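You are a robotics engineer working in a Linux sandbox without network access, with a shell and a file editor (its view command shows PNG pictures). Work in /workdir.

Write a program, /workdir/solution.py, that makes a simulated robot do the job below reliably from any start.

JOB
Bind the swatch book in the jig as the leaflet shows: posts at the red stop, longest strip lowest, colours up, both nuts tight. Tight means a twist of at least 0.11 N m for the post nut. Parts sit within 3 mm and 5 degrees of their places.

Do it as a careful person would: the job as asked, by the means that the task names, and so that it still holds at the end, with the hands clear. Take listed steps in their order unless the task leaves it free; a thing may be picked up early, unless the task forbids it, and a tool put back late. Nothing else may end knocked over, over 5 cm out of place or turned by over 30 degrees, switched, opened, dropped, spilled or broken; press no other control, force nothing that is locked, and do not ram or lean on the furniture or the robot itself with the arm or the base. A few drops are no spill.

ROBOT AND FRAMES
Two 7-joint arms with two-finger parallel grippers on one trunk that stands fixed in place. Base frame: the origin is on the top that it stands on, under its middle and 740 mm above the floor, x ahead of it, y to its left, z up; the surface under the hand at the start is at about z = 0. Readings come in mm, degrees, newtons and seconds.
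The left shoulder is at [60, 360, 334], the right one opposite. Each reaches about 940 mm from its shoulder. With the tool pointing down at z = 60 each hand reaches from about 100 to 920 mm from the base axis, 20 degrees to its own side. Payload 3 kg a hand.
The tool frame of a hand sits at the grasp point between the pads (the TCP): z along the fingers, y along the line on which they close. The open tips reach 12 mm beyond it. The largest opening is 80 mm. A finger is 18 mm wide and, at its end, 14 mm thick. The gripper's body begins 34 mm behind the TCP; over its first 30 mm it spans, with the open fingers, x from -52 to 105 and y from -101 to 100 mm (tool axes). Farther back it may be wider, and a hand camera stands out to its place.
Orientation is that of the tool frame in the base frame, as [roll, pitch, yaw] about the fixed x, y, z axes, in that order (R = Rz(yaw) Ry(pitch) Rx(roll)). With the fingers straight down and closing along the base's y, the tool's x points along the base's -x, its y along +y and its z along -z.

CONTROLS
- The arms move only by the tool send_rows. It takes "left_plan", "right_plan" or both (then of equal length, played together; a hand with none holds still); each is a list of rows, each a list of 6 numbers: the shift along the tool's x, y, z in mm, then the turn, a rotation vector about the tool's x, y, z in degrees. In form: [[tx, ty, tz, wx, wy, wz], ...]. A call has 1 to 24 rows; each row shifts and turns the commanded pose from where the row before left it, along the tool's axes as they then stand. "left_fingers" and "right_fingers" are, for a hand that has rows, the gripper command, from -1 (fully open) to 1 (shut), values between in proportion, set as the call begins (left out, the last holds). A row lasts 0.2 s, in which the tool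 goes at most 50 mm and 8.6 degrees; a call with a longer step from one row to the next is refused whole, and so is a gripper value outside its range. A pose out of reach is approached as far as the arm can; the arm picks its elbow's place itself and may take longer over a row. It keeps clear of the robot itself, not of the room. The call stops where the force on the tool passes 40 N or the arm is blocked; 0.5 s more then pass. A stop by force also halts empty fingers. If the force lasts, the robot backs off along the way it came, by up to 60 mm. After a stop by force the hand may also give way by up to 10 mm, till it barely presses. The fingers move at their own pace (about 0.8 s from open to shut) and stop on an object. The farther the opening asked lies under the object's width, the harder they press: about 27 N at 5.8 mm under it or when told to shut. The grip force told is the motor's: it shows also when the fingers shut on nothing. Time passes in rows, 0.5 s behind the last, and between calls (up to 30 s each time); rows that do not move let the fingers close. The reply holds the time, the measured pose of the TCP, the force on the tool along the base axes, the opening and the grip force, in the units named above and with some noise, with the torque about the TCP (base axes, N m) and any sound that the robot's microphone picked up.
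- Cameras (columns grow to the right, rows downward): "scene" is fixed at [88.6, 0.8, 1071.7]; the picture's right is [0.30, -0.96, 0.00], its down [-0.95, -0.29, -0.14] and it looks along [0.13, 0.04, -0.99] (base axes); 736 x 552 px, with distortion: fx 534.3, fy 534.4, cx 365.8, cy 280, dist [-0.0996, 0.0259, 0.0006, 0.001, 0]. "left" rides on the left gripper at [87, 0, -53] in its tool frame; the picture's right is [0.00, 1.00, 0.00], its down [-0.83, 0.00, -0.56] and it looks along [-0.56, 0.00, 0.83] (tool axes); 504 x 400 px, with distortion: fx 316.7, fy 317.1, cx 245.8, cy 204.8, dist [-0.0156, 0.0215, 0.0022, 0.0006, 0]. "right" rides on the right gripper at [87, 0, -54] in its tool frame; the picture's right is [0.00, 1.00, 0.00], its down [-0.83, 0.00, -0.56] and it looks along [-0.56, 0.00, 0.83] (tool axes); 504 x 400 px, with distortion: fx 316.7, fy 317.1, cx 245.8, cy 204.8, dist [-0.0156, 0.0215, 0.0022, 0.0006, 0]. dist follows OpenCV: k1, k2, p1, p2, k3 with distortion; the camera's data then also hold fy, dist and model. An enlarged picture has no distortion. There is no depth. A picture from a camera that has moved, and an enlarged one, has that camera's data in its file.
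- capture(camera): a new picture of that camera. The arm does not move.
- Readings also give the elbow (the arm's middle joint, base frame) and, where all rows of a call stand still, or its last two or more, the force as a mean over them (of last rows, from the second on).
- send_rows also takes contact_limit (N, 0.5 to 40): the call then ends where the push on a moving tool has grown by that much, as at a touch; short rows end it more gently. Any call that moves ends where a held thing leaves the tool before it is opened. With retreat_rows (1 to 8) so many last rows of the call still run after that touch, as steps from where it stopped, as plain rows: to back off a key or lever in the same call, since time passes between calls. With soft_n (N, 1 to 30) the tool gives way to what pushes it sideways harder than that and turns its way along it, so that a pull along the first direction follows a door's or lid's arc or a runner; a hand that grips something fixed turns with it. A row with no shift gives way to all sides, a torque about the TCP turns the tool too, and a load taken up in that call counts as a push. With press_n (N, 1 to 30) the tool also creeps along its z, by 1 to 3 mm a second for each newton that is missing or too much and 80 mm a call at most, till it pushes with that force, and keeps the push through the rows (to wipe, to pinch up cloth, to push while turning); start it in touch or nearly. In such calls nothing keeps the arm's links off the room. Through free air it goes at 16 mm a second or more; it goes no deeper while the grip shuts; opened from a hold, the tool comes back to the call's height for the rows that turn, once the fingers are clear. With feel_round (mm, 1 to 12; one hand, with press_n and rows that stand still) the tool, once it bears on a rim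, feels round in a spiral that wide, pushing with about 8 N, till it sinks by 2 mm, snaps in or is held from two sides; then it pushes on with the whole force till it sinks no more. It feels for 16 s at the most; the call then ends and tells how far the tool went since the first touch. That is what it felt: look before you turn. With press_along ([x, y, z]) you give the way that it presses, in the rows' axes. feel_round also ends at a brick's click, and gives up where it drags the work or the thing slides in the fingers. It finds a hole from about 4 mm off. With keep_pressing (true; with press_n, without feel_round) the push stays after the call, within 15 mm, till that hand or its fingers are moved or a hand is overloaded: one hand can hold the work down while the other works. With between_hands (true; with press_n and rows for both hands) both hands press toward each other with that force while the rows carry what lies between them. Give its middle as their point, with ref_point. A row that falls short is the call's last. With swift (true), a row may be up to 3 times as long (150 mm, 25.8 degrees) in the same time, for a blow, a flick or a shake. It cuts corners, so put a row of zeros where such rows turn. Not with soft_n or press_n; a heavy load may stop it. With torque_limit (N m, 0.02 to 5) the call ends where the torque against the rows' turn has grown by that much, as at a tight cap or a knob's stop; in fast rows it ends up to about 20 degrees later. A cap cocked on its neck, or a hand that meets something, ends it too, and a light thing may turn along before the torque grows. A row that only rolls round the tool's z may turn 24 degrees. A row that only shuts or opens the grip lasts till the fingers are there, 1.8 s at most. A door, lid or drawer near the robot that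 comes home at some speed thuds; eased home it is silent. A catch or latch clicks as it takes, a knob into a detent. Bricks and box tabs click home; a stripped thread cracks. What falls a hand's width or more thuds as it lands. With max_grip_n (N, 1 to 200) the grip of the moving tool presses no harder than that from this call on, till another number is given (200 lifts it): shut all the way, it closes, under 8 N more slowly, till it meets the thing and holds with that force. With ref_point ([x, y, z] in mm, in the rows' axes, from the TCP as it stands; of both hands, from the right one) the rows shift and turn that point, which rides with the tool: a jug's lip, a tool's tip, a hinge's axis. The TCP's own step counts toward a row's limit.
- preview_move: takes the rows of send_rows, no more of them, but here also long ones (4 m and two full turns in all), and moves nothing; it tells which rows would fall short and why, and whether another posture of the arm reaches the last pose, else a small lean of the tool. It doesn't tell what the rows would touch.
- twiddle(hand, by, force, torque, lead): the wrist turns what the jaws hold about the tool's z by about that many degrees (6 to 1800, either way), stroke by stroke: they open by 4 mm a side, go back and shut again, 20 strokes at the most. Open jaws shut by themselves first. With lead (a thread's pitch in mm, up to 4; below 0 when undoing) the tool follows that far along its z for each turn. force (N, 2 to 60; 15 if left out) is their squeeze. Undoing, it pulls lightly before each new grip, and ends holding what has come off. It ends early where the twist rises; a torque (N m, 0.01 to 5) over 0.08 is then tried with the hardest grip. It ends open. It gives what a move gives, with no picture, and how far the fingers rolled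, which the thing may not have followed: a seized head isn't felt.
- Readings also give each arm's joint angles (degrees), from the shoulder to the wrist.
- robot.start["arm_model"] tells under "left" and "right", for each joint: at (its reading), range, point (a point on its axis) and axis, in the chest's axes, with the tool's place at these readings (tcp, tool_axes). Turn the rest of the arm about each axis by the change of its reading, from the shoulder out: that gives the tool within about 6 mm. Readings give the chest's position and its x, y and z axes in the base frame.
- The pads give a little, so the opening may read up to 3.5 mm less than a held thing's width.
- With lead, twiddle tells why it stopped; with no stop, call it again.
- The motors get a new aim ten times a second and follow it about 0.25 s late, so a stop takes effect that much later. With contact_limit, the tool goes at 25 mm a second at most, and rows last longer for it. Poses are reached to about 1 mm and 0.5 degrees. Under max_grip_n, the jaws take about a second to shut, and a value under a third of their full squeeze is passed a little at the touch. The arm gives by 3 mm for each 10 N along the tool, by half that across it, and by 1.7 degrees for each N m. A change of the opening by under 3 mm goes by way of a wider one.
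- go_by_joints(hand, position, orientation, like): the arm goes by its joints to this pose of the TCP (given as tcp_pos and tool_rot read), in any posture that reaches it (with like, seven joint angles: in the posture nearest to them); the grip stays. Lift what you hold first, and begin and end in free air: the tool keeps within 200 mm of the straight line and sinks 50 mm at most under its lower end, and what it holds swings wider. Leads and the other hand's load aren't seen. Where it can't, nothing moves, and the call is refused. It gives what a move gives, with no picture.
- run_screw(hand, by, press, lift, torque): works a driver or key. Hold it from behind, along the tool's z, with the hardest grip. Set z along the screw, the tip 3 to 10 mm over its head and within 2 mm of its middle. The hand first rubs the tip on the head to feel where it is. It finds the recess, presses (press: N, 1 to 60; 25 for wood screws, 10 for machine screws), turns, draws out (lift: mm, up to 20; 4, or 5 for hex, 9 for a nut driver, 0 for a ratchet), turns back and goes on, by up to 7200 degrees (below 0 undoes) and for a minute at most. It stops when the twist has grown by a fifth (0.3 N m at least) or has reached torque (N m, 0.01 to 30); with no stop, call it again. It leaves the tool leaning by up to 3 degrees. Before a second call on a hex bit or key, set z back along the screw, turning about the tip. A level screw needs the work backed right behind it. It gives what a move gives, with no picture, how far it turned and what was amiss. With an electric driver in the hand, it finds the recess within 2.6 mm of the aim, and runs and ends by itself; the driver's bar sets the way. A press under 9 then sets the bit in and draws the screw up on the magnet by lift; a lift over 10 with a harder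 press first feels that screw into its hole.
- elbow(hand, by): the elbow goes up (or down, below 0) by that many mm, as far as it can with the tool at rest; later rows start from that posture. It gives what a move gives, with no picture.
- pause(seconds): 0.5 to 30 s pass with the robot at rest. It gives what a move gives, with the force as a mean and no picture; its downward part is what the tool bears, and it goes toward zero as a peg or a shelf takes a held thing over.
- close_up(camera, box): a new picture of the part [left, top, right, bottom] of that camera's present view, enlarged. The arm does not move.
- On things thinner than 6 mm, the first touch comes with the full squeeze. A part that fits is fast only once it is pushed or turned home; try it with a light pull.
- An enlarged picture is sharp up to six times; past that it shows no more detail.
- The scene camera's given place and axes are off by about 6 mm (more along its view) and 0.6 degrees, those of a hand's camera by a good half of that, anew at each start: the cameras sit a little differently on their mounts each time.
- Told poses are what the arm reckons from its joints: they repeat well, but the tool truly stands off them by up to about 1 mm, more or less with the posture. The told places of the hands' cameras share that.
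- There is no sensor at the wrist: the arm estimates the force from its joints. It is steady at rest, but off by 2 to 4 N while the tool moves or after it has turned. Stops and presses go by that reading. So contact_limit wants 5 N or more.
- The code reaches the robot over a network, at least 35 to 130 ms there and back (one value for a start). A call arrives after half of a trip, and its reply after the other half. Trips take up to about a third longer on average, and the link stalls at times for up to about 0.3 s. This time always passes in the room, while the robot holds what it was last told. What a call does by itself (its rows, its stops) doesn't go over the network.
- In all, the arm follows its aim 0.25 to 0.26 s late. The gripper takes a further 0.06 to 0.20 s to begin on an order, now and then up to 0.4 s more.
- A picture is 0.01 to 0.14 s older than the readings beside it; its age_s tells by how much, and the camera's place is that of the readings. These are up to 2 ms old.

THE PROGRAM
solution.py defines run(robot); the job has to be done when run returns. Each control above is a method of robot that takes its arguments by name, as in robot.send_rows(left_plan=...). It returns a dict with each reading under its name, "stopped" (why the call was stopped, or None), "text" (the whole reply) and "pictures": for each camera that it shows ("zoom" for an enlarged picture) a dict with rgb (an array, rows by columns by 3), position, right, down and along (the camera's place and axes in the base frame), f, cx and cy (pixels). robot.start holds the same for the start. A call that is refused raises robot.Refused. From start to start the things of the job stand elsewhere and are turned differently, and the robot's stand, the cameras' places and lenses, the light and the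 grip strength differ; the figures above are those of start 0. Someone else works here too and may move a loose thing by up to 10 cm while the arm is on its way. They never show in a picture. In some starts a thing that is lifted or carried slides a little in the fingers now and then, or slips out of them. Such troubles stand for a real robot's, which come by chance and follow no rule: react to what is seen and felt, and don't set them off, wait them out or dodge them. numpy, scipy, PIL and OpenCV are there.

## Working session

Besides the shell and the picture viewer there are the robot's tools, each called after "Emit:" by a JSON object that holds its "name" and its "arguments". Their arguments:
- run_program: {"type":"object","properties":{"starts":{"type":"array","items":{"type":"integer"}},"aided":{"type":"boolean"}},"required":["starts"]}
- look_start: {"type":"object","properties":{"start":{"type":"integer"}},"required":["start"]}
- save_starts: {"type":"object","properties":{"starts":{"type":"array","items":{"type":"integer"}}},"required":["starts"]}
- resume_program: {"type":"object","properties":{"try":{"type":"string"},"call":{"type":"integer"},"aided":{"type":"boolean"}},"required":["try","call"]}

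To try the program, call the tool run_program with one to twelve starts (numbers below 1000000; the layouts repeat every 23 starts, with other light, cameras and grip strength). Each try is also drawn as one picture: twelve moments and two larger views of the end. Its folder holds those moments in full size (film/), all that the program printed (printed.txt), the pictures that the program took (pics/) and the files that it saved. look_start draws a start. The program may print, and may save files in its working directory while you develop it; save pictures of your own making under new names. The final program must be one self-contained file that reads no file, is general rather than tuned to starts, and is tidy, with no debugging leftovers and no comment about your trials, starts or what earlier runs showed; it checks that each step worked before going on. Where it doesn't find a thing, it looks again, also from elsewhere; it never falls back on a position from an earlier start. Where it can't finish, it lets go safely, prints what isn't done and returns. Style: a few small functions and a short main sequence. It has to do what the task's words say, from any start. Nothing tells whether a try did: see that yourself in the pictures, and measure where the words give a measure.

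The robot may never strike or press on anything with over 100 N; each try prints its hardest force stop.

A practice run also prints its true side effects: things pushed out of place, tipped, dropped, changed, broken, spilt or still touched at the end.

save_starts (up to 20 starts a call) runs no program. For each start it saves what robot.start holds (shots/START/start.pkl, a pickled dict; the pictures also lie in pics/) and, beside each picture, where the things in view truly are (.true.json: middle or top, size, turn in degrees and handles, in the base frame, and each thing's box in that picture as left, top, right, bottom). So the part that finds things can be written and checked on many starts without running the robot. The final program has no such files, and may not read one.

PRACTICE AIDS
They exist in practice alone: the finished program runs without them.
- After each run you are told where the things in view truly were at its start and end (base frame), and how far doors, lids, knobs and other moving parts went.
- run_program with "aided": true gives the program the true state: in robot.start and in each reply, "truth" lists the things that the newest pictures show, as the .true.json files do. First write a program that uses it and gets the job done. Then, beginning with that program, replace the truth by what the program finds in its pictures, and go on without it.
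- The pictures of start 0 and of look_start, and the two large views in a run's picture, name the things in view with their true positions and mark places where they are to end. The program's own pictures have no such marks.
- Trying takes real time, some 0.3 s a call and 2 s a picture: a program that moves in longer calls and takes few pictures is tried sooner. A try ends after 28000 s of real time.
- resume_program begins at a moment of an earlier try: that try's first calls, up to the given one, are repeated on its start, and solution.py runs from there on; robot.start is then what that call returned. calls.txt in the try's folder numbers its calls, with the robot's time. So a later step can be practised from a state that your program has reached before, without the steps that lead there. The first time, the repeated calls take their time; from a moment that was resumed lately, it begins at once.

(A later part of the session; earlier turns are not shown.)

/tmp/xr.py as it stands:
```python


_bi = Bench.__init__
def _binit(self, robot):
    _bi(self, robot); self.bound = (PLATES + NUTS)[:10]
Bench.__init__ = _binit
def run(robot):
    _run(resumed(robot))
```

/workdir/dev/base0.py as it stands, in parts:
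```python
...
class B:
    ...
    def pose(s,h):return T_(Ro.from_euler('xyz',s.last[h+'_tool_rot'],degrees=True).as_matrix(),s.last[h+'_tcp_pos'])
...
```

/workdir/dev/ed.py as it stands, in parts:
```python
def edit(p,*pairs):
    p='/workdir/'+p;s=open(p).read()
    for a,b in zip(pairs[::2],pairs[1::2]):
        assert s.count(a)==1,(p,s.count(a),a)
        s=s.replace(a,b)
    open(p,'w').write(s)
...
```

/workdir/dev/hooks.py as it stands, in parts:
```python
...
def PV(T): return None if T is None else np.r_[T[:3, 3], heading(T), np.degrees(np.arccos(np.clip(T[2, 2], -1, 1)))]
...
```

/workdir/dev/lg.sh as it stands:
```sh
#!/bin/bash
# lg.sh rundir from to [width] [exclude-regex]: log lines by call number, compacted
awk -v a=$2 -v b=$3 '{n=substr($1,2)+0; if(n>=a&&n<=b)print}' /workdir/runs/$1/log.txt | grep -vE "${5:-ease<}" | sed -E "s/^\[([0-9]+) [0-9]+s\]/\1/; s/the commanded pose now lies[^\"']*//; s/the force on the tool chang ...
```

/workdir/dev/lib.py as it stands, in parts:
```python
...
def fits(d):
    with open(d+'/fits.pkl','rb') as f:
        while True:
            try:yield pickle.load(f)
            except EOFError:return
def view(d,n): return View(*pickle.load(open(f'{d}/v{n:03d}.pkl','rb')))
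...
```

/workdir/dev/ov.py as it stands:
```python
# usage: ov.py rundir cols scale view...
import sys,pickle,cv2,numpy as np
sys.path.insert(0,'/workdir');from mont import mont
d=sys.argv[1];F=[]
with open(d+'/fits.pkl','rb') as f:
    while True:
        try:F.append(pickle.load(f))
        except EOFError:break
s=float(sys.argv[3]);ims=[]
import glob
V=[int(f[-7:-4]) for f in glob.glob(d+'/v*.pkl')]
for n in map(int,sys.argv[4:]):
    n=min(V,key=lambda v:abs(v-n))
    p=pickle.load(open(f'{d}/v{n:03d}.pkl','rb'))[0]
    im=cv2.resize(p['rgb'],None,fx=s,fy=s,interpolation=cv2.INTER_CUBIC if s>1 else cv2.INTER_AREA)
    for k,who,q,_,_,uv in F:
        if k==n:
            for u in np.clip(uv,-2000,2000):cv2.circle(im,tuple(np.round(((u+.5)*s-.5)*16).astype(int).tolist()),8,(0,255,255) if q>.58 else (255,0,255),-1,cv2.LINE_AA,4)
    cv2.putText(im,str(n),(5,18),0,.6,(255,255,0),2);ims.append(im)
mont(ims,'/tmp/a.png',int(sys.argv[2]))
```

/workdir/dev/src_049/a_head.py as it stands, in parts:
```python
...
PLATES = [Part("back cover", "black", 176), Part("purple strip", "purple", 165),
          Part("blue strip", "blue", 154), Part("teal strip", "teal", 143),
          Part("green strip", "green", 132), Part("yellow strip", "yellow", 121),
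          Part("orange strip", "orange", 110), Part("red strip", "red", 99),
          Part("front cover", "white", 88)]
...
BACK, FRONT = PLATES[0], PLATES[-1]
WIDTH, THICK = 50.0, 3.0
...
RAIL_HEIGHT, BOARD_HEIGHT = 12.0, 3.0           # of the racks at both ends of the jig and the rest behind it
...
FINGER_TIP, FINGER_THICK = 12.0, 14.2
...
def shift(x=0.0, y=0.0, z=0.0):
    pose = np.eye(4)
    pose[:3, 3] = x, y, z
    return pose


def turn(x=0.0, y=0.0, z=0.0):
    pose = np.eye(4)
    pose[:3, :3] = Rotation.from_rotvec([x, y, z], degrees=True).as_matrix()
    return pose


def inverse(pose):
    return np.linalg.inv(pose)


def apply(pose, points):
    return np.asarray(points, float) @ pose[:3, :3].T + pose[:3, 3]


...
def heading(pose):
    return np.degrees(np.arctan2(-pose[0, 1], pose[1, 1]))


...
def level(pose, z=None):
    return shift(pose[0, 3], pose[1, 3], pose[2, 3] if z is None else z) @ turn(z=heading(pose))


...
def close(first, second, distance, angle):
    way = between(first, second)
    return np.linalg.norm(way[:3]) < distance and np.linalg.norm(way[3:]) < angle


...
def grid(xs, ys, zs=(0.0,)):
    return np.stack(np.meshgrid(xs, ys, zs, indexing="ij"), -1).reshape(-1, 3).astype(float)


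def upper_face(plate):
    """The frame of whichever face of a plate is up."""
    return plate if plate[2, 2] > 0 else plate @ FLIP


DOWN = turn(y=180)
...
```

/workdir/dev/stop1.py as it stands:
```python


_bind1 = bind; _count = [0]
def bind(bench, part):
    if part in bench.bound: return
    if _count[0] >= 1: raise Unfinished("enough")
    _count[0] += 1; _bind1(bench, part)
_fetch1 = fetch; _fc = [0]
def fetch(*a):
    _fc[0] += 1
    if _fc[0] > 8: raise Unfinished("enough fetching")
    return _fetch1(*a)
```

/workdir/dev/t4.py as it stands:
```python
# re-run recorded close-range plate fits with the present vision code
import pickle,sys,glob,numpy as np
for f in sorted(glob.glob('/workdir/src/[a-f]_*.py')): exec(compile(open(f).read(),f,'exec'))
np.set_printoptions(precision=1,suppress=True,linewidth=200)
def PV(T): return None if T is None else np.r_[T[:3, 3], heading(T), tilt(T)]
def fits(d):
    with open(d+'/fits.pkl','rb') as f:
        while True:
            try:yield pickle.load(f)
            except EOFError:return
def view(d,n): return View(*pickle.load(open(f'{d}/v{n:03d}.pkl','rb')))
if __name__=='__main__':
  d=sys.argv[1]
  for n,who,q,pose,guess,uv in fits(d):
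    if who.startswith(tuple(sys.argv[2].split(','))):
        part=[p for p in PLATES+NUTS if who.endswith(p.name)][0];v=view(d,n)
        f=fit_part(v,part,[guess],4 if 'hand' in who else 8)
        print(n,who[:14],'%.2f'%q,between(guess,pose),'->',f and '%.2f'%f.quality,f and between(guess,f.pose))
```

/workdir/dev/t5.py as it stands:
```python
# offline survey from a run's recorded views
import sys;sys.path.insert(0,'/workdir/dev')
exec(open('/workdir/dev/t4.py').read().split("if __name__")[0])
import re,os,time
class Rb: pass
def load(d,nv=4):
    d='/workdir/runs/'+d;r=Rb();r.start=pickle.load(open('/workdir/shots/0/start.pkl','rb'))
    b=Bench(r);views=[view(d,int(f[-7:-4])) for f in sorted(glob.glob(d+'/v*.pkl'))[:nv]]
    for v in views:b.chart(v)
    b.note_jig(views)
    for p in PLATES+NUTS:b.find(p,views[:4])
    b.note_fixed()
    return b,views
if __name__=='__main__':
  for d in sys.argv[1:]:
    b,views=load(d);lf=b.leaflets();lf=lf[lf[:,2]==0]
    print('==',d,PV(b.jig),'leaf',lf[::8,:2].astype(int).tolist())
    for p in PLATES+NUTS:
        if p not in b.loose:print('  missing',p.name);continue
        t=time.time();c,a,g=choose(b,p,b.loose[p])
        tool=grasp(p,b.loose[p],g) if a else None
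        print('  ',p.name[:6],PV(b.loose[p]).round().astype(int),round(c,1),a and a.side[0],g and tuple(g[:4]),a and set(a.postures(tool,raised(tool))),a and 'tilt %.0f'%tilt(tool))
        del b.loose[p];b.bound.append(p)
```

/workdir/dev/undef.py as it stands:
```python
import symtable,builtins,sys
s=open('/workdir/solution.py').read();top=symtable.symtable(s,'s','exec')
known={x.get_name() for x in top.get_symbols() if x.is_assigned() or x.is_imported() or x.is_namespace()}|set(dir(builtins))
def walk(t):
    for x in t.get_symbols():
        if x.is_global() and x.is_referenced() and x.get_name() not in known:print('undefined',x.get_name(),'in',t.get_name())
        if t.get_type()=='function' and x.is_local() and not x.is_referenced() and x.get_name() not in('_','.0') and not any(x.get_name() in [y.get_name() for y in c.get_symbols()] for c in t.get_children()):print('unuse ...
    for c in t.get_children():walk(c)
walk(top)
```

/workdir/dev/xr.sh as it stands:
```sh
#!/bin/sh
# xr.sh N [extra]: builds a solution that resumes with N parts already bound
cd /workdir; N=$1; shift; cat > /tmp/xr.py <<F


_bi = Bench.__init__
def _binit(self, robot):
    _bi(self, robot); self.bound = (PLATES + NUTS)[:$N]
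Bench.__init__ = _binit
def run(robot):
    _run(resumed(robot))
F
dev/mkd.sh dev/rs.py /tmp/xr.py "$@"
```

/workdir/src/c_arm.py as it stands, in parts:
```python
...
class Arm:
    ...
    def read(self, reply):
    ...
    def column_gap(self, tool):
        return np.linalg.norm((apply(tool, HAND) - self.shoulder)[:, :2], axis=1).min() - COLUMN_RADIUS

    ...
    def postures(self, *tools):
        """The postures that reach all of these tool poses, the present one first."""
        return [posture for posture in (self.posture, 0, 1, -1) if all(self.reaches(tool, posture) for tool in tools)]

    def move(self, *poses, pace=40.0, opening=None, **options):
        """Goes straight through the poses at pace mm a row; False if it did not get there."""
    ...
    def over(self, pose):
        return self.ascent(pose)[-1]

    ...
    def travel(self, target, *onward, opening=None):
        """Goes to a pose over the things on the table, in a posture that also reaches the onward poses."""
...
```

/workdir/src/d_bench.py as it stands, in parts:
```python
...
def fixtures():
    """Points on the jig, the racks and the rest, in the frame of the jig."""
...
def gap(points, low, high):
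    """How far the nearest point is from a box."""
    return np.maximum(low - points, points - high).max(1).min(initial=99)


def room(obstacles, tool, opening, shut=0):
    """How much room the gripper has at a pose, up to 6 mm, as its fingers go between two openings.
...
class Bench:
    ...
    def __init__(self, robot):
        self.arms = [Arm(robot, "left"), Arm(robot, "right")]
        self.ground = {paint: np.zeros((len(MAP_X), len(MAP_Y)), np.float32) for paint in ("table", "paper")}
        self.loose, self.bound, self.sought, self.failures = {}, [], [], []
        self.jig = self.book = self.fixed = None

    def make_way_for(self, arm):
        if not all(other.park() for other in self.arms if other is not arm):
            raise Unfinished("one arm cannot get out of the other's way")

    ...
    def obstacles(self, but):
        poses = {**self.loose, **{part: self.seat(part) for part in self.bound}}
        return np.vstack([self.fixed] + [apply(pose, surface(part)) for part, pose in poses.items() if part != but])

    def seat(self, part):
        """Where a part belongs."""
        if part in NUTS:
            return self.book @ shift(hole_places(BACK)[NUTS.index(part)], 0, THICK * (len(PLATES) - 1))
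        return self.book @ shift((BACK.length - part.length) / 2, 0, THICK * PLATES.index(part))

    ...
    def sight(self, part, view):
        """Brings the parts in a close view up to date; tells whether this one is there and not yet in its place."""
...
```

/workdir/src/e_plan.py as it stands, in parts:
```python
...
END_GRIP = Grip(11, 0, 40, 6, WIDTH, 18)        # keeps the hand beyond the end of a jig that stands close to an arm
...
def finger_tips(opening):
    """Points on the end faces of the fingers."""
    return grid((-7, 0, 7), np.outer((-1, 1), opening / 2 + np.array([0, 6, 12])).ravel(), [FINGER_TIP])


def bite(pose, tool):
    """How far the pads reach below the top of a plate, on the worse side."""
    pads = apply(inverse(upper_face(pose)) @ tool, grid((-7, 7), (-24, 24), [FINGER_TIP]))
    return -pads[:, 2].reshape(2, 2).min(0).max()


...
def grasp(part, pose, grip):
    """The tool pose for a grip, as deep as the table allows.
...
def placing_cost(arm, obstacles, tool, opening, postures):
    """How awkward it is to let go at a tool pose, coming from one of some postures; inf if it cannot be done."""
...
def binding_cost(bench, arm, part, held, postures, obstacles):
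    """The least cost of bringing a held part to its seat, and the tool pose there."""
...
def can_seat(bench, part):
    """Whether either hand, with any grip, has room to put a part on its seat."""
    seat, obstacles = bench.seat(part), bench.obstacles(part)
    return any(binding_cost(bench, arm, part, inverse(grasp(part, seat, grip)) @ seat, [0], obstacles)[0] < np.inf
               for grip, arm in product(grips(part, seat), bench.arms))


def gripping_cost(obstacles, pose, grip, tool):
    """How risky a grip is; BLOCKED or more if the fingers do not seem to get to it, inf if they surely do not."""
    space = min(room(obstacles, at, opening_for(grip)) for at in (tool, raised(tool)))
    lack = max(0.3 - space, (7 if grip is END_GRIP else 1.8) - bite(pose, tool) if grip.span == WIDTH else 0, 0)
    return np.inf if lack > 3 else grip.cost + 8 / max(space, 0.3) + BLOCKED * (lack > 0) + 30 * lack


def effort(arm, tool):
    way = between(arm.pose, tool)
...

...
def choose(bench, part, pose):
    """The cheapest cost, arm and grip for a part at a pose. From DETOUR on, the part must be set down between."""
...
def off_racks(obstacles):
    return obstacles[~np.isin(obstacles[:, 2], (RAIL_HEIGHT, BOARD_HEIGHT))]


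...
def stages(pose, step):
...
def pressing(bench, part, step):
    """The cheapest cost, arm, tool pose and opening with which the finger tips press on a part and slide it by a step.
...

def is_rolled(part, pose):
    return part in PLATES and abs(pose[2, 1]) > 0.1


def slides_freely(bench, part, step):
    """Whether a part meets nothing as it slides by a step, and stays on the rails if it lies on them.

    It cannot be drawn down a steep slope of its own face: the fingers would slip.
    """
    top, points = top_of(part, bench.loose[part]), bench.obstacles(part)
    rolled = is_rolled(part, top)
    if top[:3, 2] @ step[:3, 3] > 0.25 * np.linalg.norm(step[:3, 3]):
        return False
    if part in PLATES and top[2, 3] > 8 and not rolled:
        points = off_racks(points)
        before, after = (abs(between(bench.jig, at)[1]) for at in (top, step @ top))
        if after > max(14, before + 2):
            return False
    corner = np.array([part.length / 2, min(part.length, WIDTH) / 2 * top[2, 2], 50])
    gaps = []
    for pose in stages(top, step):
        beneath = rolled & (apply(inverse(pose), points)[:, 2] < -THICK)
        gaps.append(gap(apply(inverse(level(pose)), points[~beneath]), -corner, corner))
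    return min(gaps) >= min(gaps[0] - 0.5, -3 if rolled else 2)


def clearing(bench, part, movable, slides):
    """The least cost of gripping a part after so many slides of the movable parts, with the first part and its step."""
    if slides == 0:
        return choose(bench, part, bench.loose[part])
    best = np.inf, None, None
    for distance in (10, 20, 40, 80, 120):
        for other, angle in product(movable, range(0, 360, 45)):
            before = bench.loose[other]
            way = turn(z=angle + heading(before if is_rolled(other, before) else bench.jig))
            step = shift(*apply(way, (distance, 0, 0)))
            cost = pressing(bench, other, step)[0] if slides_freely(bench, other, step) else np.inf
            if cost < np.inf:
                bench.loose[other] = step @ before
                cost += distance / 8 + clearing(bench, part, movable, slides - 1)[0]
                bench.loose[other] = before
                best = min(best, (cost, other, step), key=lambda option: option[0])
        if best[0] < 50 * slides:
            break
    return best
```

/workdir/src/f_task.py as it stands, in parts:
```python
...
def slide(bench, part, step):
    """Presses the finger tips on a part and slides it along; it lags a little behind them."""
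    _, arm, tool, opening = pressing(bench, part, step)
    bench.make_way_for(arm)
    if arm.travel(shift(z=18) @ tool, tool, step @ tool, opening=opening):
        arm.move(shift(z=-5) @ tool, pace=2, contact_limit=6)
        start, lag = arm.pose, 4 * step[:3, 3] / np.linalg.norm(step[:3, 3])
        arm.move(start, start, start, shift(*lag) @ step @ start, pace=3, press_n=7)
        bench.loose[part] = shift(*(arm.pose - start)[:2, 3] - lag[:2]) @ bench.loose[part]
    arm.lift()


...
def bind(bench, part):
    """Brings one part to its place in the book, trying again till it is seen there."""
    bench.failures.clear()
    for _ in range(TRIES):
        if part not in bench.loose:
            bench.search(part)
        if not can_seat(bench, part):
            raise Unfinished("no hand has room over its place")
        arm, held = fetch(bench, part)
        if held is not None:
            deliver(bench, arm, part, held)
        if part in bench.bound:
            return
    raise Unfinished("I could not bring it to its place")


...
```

```bash
cd /workdir && cat > dev/t25.py <<'E'
exec(open('/workdir/dev/t5.py').read().split("if __name__=='__main__':\n  for")[0])
b,_=load(sys.argv[1],5)
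print('jig',PV(b.jig))
for p in b.loose:print(p.name,PV(b.loose[p]).round())
b.loose.pop(BACK);b.bound.append(BACK)
p=PLATES[1]
c,a,g=choose(b,p,b.loose[p]);print(c,a.side,g)
ob=b.obstacles(p)
for x,side,yaw in grid(range(160,401,10),(-1,1),(-90,90)):
    s=b.jig@shift(side*x,0,15)@turn(z=yaw)@shift(5)
    area = grid(np.linspace(-1, 1, 15) * (p.length / 2 + 20), np.linspace(-1, 1, 9) * 46)
    gp=gap(apply(inverse(level(s, 0)), off_racks(ob)), area.min(0) - (0, 0, 20), area.max(0) + (0, 0, 60))
    if gp>-9:
        tool=grasp(p,s,END_GRIP)
        print(PV(s).round(),'gap %.1f'%gp,round(gripping_cost(ob,s,END_GRIP,tool),1),[set(a.postures(tool,a.over(tool))) for a in b.arms],round(bite(s,tool),1),round(choose(b,p,s)[0],1), [round(binding_cost(b,a,p,inverse(tool)@s,[0],ob)[0],1) for a in b.arms])
E
python dev/t25.py 049_start78; python dev/t25.py 044_start55; python dev/ov.py runs/049_start78 2 0.9 4 6 10 54
```

```text
jig [219.5 349.4   0.   90.3   0. ]
back cover [353. 263.  14. 119.   5.]
purple strip [ 182.  -58.   13. -168.   14.]
blue strip [ 179.  736.   11. -177.    6.]
teal strip [ 218.  574.   10. -180.    1.]
green strip [214. 643.  10. 178.   1.]
yellow strip [216. 132.  11. 179.   2.]
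orange strip [219.  48.  11. 180.   1.]
red strip [ 219.  498.   11. -180.    0.]
front cover [  85.  243.   10. -174.    4.]
first nut [330. 132.   0.   0.   0.]
second nut [443. 117.  -0.  -0.   0.]
65.43337066444913 left Grip(place=np.float64(66.5), yaw=0, lean=0, depth=7, span=50.0, cost=np.float64(0.25))
[226. -21.  15.   0.   0.] gap -3.2 21.5 [{0}, {0}] 9.1 28.3 [np.float64(5.3), inf]
[ 216.  -21.   15. -180.    0.] gap -3.2 inf [{0}, {0}] 9.1 69.5 [np.float64(5.3), inf]
[226. -31.  15.   0.   0.] gap 6.8 21.5 [{0}, {0}] 9.1 28.4 [np.float64(5.3), inf]
[ 216.  -31.   15. -180.    0.] gap 6.8 inf [{0}, {0}] 9.1 64.1 [np.float64(5.3), inf]
[227. -41.  15.   0.   0.] gap 16.8 21.9 [{0}, {0}] 9.1 28.9 [np.float64(5.3), inf]
[ 217.  -41.   15. -180.    0.] gap 16.8 inf [{0}, {0}] 9.1 64.1 [np.float64(5.3), inf]
[227. -51.  15.   0.   0.] gap 26.8 36.7 [{0}, {0}] 9.1 43.7 [np.float64(5.3), inf]
[ 217.  -51.   15. -180.    0.] gap 26.8 inf [{0}, {0}] 9.1 64.1 [np.float64(5.3), inf]
jig [220.5 351.3   0.   89.8   0. ]
back cover [355. 261.  15. 119.   6.]
purple strip [ 183.  -59.   13. -168.   14.]
blue strip [ 180.  738.   12. -177.    6.]
teal strip [ 219.  579.   12. -179.    2.]
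green strip [215. 645.  10. 178.   1.]
yellow strip [215. 131.  11. 178.   1.]
orange strip [220.  50.  10. 180.   1.]
red strip [219. 500.  12. 180.   0.]
front cover [  85.  246.   10. -176.    0.]
first nut [332. 129.   0.   0.   0.]
second nut [447. 115.  -0.  -0.   0.]
65.46520566093007 left Grip(place=np.float64(66.5), yaw=0, lean=0, depth=7, span=50.0, cost=np.float64(0.25))
[224. -19.  15.  -0.   0.] gap -2.4 21.5 [{0}, {0}] 9.1 27.7 [np.float64(4.6), inf]
[214. -19.  15. 180.   0.] gap -2.4 inf [{0}, {0}] 9.1 68.0 [np.float64(4.6), inf]
[224. -29.  15.  -0.   0.] gap 7.6 21.5 [{0}, {0}] 9.1 27.7 [np.float64(4.6), inf]
[214. -29.  15. 180.   0.] gap 7.6 inf [{0}, {0}] 9.1 64.1 [np.float64(4.6), inf]
[224. -39.  15.  -0.   0.] gap 17.6 21.5 [{0}, {0}] 9.1 27.7 [np.float64(4.6), inf]
[214. -39.  15. 180.   0.] gap 17.6 inf [{0}, {0}] 9.1 64.1 [np.float64(4.6), inf]
[224. -49.  15.  -0.   0.] gap 27.6 37.7 [{0}, {0}] 9.1 44.0 [np.float64(4.6), inf]
[214. -49.  15. 180.   0.] gap 27.6 inf [{0}, {0}] 9.1 64.1 [np.float64(4.6), inf]
```

View /tmp/a.png

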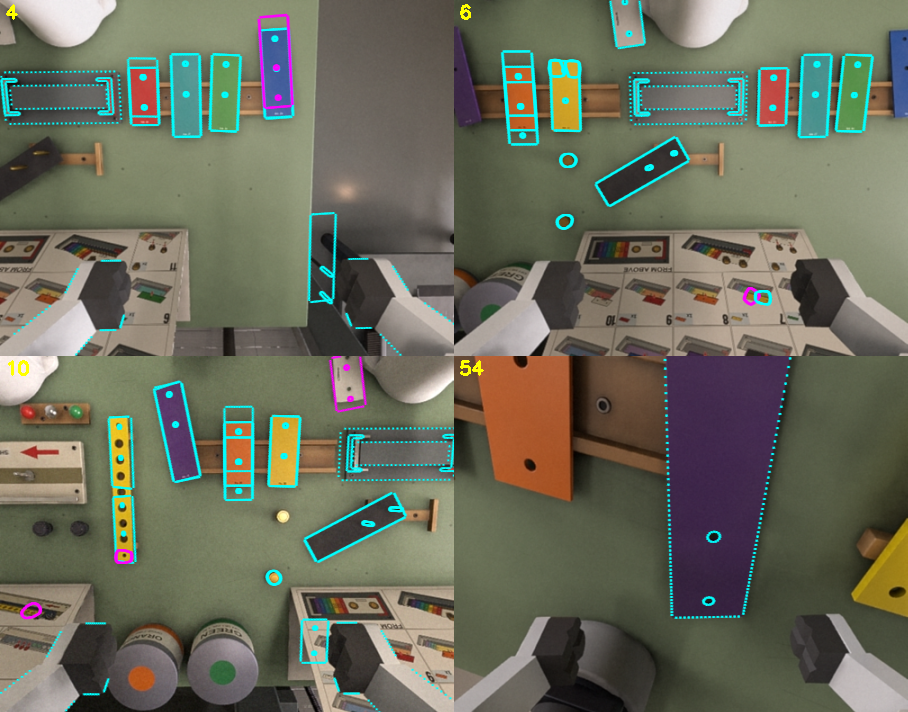

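```bash
cd /workdir && dev/lg.sh 049_start78 15 70 170 | grep -E "FIT (find_part orange|sight|note_book|find_jig)|>>" | awk 'NR%1==0' | cut -c1-150 | head -70
```

```text
15 FIT find_jig view 15 [220.18 350.12 0.12 90.13 0.02] q 0.79 moved [0.12 -0.18 0.12 -0. -0.02 0.13]
15 FIT find_part orange strip view 6 [219.02 47.71 11.24 179.75 1.03] q 1.00 moved [-0.98 0.21 2.24 1.3 -0.96 179.75]
15 FIT find_part orange strip view 6 [218.65 46.96 9.78 179.85 0.74] q 1.00 moved [-1.35 -0.54 0.78 1.03 -0.54 179.85]
15 FIT find_part orange strip view 6 [192.54 47.08 10.26 -0.2 0.78] q 0.86 moved [-4.96 -0.42 1.26 0.08 0.78 -0.19]
15 FIT find_part orange strip view 6 [192.83 46.82 9.74 0.18 0.16] q 0.86 moved [-4.67 -0.68 0.74 0.15 0.07 0.18]
15 FIT find_part orange strip view 6 [244.53 46.69 9.17 0.05 0.24] q 0.58 moved [2.03 -0.81 0.17 -0.22 0.1 0.05]
15 FIT find_part orange strip view 6 [244.34 46.68 9.11 0.1 0.26] q 0.58 moved [1.84 -0.82 0.11 -0.26 0.02 0.1 ]
15 FIT find_part orange strip view 10 [219.5 50.8 10.56 -179.81 1.09] q 1.00 moved [-0.5 0.8 1.56 -1.23 -1.19 -179.81]
15 FIT find_part orange strip view 10 [219.26 50.83 9.56 -179.85 0.55] q 1.00 moved [-0.74 0.83 0.56 -0.84 -0.19 -179.85]
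15 FIT find_part orange strip view 10 [193.32 50.79 9.6 0.07 0.19] q 0.88 moved [-4.18 0.79 0.6 -0.19 -0.02 0.07]
15 FIT find_part orange strip view 10 [245.17 51.07 9.41 0.23 2.48] q 0.73 moved [2.67 1.07 0.41 -2.44 -0.46 0.24]
15 FIT find_part orange strip view 10 [244.99 50.98 9.06 0.22 0.27] q 0.73 moved [2.49 0.98 0.06 -0.26 -0.06 0.22]
15 FIT find_part orange strip view 12 [219.17 54.24 11.65 -179.17 2.41] q 1.00 moved [1.67 -0.76 2.65 -1.78 -3.32 -179.15]
15 FIT find_part orange strip view 12 [218.67 54.96 9.5 -179.74 0.49] q 1.00 moved [1.17 -0.04 0.5 -0.69 -0.33 -179.74]
15 FIT find_part orange strip view 12 [192.9 56.14 8.9 -1.99 2.95] q 0.83 moved [-2.1 1.14 -0.1 -0.91 -2.81 -1.97]
15 FIT find_part orange strip view 12 [192.91 55.74 9.44 -0.07 0.84] q 0.87 moved [-2.09 0.74 0.44 -0.83 -0.08 -0.07]
15 >> choose back cover -> (8.2 left0 (42.0 90 0 -10 58 -5))
25 FIT sight back cover view 25 [353.04 262.41 13.23 119.65 5.66] q 0.72 moved [-0.2 0.25 -0.98 0.03 -0.34 0.43]
25 FIT sight back cover view 25 [353.27 262.45 13.52 119.68 5.61] q 0.73 moved [-0.25 0.02 -0.7 0.03 -0.28 0.47]
25 >> choose back cover -> (6.7 left-1 (42.0 90 0 -10 58 -5))
27 FIT sight back cover view 27 [353.25 262.36 13.4 119.74 5.69] q 0.77 moved [-0.08 0.07 -0.12 -0.25 0.03 0.08]
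27 FIT sight back cover view 27 [353.24 262.35 13.38 119.73 5.69] q 0.77 moved [-0.09 0.08 -0.14 -0.25 0.03 0.07]
35 >> pick left-1 back cover -> [-0.2 45.73 21.66 90.04 179.58]
37 FIT note_book view 37 [219.95 348.66 0.02 90.15 0.01] q 0.75 moved [-1.45 4.24 0.02 -0. 0.01 0.03]
37 >> look_at_book left-1 back cover -> [-0.56 45.68 22.05 90.1 179.48]
45 >> lay_in_jig left-1 back cover -> True
49 FIT sight back cover view 49 [222. 349.84 20.07 90.05 0.92] q 0.69 moved [1.17 -2.06 1.06 0.92 0.01 -0.1 ]
49 FIT sight back cover view 49 [221.93 349.84 19.99 90.09 0.93] q 0.69 moved [1.17 -1.99 0.98 0.93 0.04 -0.06]
49 >> bind back cover -> None
49 >> choose purple strip -> (64.0 left-1 (66.5 0 0 7 50.0 0.2))
54 FIT sight purple strip view 54 [182.15 -58.73 13.61 -167.78 14.17] q 0.90 moved [-0.41 0.28 0.37 -0.65 0.04 0.15]
54 FIT sight purple strip view 54 [182.07 -58.74 13.51 -167.77 14.12] q 0.90 moved [-0.33 0.29 0.28 -0.6 0.04 0.16]
54 >> choose purple strip -> (63.0 left0 (66.5 0 0 7 50.0 0.2))
56 FIT sight purple strip view 56 [181.88 -58.74 13.24 -167.86 14.17] q 0.90 moved [0.2 0.06 -0.38 -0.13 -0.34 -0.1 ]
56 FIT sight purple strip view 56 [181.92 -58.74 13.34 -167.84 14.19] q 0.90 moved [0.16 0.04 -0.28 -0.14 -0.29 -0.08]
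64 >> pick left0 purple strip -> [15.35 0.05 10.94 0.26 179.36]
64 >> free_spot left0 purple strip -> [380. -60. 3. 180. 0.]
68 >> set_down left0 purple strip -> None
70 FIT sight purple strip view 70 [380.06 -59.96 2.66 -179.79 0.27] q 1.00 moved [-0.06 -0.04 -0.34 0.09 0.25 0.21]
70 FIT sight purple strip view 70 [380.06 -59.96 2.67 -179.79 0.27] q 1.00 moved [-0.06 -0.04 -0.33 0.09 0.25 0.21]
70 >> choose purple strip -> (61.9 left0 (66.5 0 0 7 50.0 0.2))
```

```bash
cd /workdir && cat > dev/t34.py <<'E'
exec(open('/workdir/dev/t5.py').read().split("if __name__=='__main__':\n  for")[0])
b,_=load('049_start78',5)
b.loose.pop(BACK);b.bound.append(BACK)
p=PLATES[1];a=b.arms[0]
c,a,g=choose(b,p,b.loose[p]);tool=grasp(p,b.loose[p],g);held=inverse(tool)@b.loose[p]
a.pose=shift(z=30)@tool;del b.loose[p]
ob=b.obstacles(p)
for book in((219.95,348.66,90.15),(220,350,90),(219,347,90),(218,346,90)):
  b.book=shift(*book[:2],19)@turn(z=book[2])
  s=shift(225,-30,15)
  t=grasp(p,s,END_GRIP);T=b.seat(p)@inverse(s)@t
  print(book,placing_cost(a,ob,s@inverse(held),WIDTH+12,[0]),choose(b,p,s)[0],can_seat(b,p),PV(T),'col',a.column_gap(T),a.column_gap(a.over(T)),a.postures(T),a.postures(a.over(T)),room(ob,shift(z=8)@T,58,42))
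  x,y,z=apply(inverse(T),a.shoulder);print('   ',np.hypot(np.hypot(x,y)-88,z+207));x,y,z=apply(inverse(a.over(T)),a.shoulder);print('   ',np.hypot(np.hypot(x,y)-88,z+207))
E
python dev/t34.py; grep "^\[0 \|chest" runs/049_start78/log.txt | head -3; head -c 600 runs/049_start78/calls.txt
```

```text
(219.95, 348.66, 90.15) 0.6675991459190201 28.08950954853695 True [219.7 429.5  26.6  90.2  40. ] col 8.282090199706374 35.95358808874502 [0, 0] [0, 0] 1.967059128420317
    210.010326900247
    213.59657848530065
(220, 350, 90) 0.6675991459190201 28.5279823295265 True [220.  430.9  26.6  90.   40. ] col 9.717041065634419 36.68698453882541 [0, 0] [0, 0] 1.3163574858782
    211.2749657858175
    214.44343486490607
(219, 347, 90) 0.6675991459190201 29.1726586137477 True [219.  427.9  26.6  90.   40. ] col 6.737517247697724 35.591637213286134 [0, 0] [0, 0] 1.4187635145915465
    208.65807619101764
    213.17599505526942
(218, 346, 90) 0.6675991459190201 29.334154619414306 True [218.  426.9  26.6  90.   40. ] col 5.333263282369558 35.34386928819413 [0, 0] [0, 0] 1.7487380475344025
    207.43228760553544
    212.88707614767085
[0 0s] ===== back cover
1 5.4 s send_rows
2 6.8 s send_rows
3 10.2 s send_rows
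4 10.2 s close_up
5 14.7 s send_rows
6 14.8 s close_up
7 18.9 s send_rows
8 24.4 s send_rows
9 25.8 s send_rows
10 25.8 s close_up
11 30.3 s send_rows
12 30.4 s close_up
13 40.5 s send_rows
14 44.6 s send_rows
15 44.7 s close_up
16 71.0 s send_rows
17 72.5 s go_by_joints
18 74.2 s go_by_joints
19 75.0 s go_by_joints
20 80.4 s send_rows
21 81.3 s send_rows
22 83.9 s go_by_joints
23 86.4 s go_by_joints
24 89.0 s send_rows
25 89.1 s close_up
26 90.9 s send_rows
27 90.9 s close_up
28 91.9 s send_rows
29 92.7 s send_rows
30 93.5 s send_rows
31 
```

Emit:
{"name": "save_starts", "arguments": {"starts": [78,55]}}

```text
shots/78: start.pkl, pics/000_scene.true.json, pics/000_right.true.json, pics/000_left.true.json
shots/55: start.pkl, pics/000_scene.true.json, pics/000_right.true.json, pics/000_left.true.json
```

```bash
cd /workdir && cat > dev/t35.py <<'E'
exec(open('/workdir/dev/t5.py').read().split("if __name__=='__main__':\n  for")[0])
for d in('049_start78','044_start55','049_start58'):
    P=[pose for n,who,q,pose,g,uv in fits('/workdir/runs/'+d) if who=='find_jig'][-1]
    print(d,repr(level(P,0)[2,2]),len(off_racks(apply(level(P,0),fixtures()))),len(fixtures()))
E
python dev/t35.py
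```

```text
049_start78 np.float64(0.9999999999999998) 1046 1046
044_start55 np.float64(1.0) 288 1046
049_start58 np.float64(1.0) 288 1046
```

```bash
cd /workdir && python - <<'E'
import sys;sys.path.insert(0,'dev')
from ed import edit
edit('src/e_plan.py','''    return obstacles[~np.isin(obstacles[:, 2], (RAIL_HEIGHT, BOARD_HEIGHT))]''','''    return obstacles[~np.isin(obstacles[:, 2].round(6), (RAIL_HEIGHT, BOARD_HEIGHT))]''',
'''def is_rolled(part, pose):
    return part in PLATES and abs(pose[2, 1]) > 0.1
''','''def is_rolled(part, pose):
    return part in PLATES and abs(pose[2, 1]) > 0.1


def pushing(bench, plate, step):
    """The same for shut fingers that push a plate lengthwise from behind its end."""
    obstacles, top, best = bench.obstacles(plate), upper_face(bench.loose[plate]), (np.inf, None, None, None)
    along = top[:3, 0] @ step[:3, 3] / np.linalg.norm(step[:3, 3])
    for arm, y, yaw, lean in product(bench.arms, (0, -8, 8), range(0, 360, 90), (0, -20, 20)):
        behind = level(top @ shift(-along * (plate.length / 2 + 20), y, -THICK - 1))
        tool = behind @ turn(z=yaw) @ DOWN @ turn(y=lean) @ shift(z=-FINGER_TIP)
        tool = shift(z=max(0.0, 1 - apply(tool, finger_tips(0))[:, 2].min())) @ tool
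        if abs(along) > 0.95 and arm.postures(tool, step @ tool, arm.over(tool)):
            space = min(room(obstacles, at, 0) for at in stages(tool, step))
            if space > 0.5:
                cost = effort(arm, tool) + 3 / space + abs(y) / 4 + abs(lean) / 5
                best = min(best, (cost, arm, tool, 0), key=lambda option: option[0])
    return best


def sliding(bench, part, step):
    """How to slide a part. A rolled plate is pushed if it can be: pressed on, it may wedge."""
    way = pushing(bench, part, step) if is_rolled(part, bench.loose[part]) else [np.inf]
    return way if way[0] < np.inf else pressing(bench, part, step)
''',
'''            cost = pressing(bench, other, step)[0] if slides_freely(bench, other, step) else np.inf
''','''            tried = sum(close(where, before, 6, 5) and old[:3, 3] @ way[:3, 0] > 0 for where, old in bench.slides)
            cost = sliding(bench, other, step)[0] if tried < 2 and slides_freely(bench, other, step) else np.inf
''')
edit('src/d_bench.py','''        self.loose, self.bound, self.sought, self.failures = {}, [], [], []''','''        self.loose, self.bound, self.sought, self.failures, self.slides = {}, [], [], [], []''')
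edit('src/f_task.py','''    """Presses the finger tips on a part and slides it along; it lags a little behind them."""
    _, arm, tool, opening = pressing(bench, part, step)
    bench.make_way_for(arm)
    if arm.travel(shift(z=18) @ tool, tool, step @ tool, opening=opening):
        arm.move(shift(z=-5) @ tool, pace=2, contact_limit=6)
        start, lag = arm.pose, 4 * step[:3, 3] / np.linalg.norm(step[:3, 3])
        arm.move(start, start, start, shift(*lag) @ step @ start, pace=3, press_n=7)
''','''    """Slides a part along under the finger tips, or ahead of them if they are shut; it lags a little."""
    _, arm, tool, opening = sliding(bench, part, step)
    bench.slides.append((bench.loose[part], step))
    bench.make_way_for(arm)
    if arm.travel(shift(z=18) @ tool, tool, step @ tool, opening=opening):
        arm.move(shift(z=-5) @ tool if opening else tool, pace=2, contact_limit=6)
        start, lag = arm.pose, 4 * step[:3, 3] / np.linalg.norm(step[:3, 3])
        force = {"press_n": 7} if opening else {"contact_limit": 20}
        arm.move(start, start, start, shift(*lag) @ step @ start, pace=3, **force)
''','''    bench.failures.clear()
''','''    bench.failures, bench.slides = [], []
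''')
E
cat > dev/t36.py <<'E'
exec(open('/workdir/dev/t5.py').read().split("if __name__=='__main__':\n  for")[0])
b,_=load('049_start58',5)
b.loose.pop(BACK);b.bound.append(BACK)
p=PLATES[1];d='/workdir/runs/049_start58'
del b.loose[p];b.sight(p,view(d,105));b.sight(p,view(d,112));print(PV(b.loose[p]))
for dy in(-120,-80,80,120):
    st=shift(*apply(turn(z=heading(b.loose[p])),(dy,0,0)));w=pushing(b,p,st);print(dy,slides_freely(b,p,st),w[0],w[1] and w[1].side,PV(w[2]))
t=time.time();c,o,s=clearing(b,p,[p],1);print(c,PV(s),time.time()-t)
E
python dev/t36.py
```

```text
[327.8 315.6   9.5  89.6  14.4]
-120 True 4.822749720179772 left [327.7 418.1  18.2  -0.4   0. ]
-80 True 4.82274972017979 left [327.7 418.1  18.2  -0.4   0. ]
80 False 3.7284535665248426 left [326.  213.2  17.1 179.6   0. ]
120 False 3.7284535665248426 left [326.  213.2  17.1 179.6   0. ]
1148.7496633877006 [ -0.5 -80.    0.   -0.    0. ] 3.457568883895874
```

```bash
cd /workdir && dev/xr.sh 1 dev/stop1.py && python dev/undef.py | grep undefined; cat dev/rs.py
```

```text
undefined _CALLER in _note


def resumed(robot):
    """A spy whose start holds both hands' pictures."""
    pics = {side: robot.capture(camera=side)["pictures"][side] for side in ("left", "right")}
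    spy = _Spy(robot); spy.start = dict(robot.start, pictures=pics)
    return spy
```

Emit:
{"name": "resume_program", "arguments": {"try": "049_start58", "call": 109}}

```text
start 58: the program ran to its end; ended at 599 s after 92 calls; force stops 0; side effects: none; picture: runs/052_start58/film.png
truly, at the start (base frame, mm): back cover middle [440.0, 411.0, 19.0], turned 88.0 degrees; colour strip middle [272.0, -103.0, 13.0], turned 2.0 degrees; colour strip middle [354.0, 686.0, 9.0], turned -13.0 degrees; colour strip middle [270.0, 525.0, 14.0], turned 0.0 degrees; colour strip middle [270.0, 600.0, 14.0], turned 0.0 degrees; colour strip middle [270.0, 75.0, 14.0], turned 0.0 degrees; colour strip middle [267.0, 2.0, 14.0], turned -1.0 degrees; colour strip middle [303.0, 457.0, 13.0], turned 2.0 degrees; front cover middle [218.0, 157.0, 9.0], turned -8.0 degrees; post nut middle [386.0, 196.0, 12.0], turned 48.0 degrees; post nut middle [393.0, 124.0, 12.0], turned -91.0 degrees; green ink can middle [635.0, -30.0, 46.0], turned -87.0 degrees; orange ink can middle [645.0, -165.0, 46.0], turned -80.0 degrees; leaflet middle [604.0, 300.0, 133.0], turned -90.0 degrees
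truly, at the end (base frame, mm): back cover middle [270.0, 300.0, 35.0], turned -90.0 degrees; colour strip middle [325.0, 336.0, 7.0], turned -91.0 degrees; colour strip middle [354.0, 686.0, 9.0], turned -13.0 degrees; colour strip middle [270.0, 525.0, 14.0], turned 0.0 degrees; colour strip middle [270.0, 600.0, 14.0], turned 0.0 degrees; colour strip middle [270.0, 75.0, 14.0], turned 0.0 degrees; colour strip middle [267.0, 2.0, 14.0], turned -1.0 degrees; colour strip middle [303.0, 457.0, 13.0], turned 2.0 degrees; front cover middle [218.0, 157.0, 9.0], turned -8.0 degrees; post nut middle [439.0, 114.0, 12.0], turned 52.0 degrees; post nut middle [393.0, 124.0, 12.0], turned -91.0 degrees; rubber wheel middle [403.0, -691.0, 22.0], turned -90.0 degrees; brush wheel middle [403.0, -611.0, 22.0], turned -90.0 degrees
Stopped at: purple strip (enough fetching). Not done: purple strip, blue strip, teal strip, green strip, yellow strip, orange strip, red strip, front cover, first nut, second nut, tightening the nuts.
```

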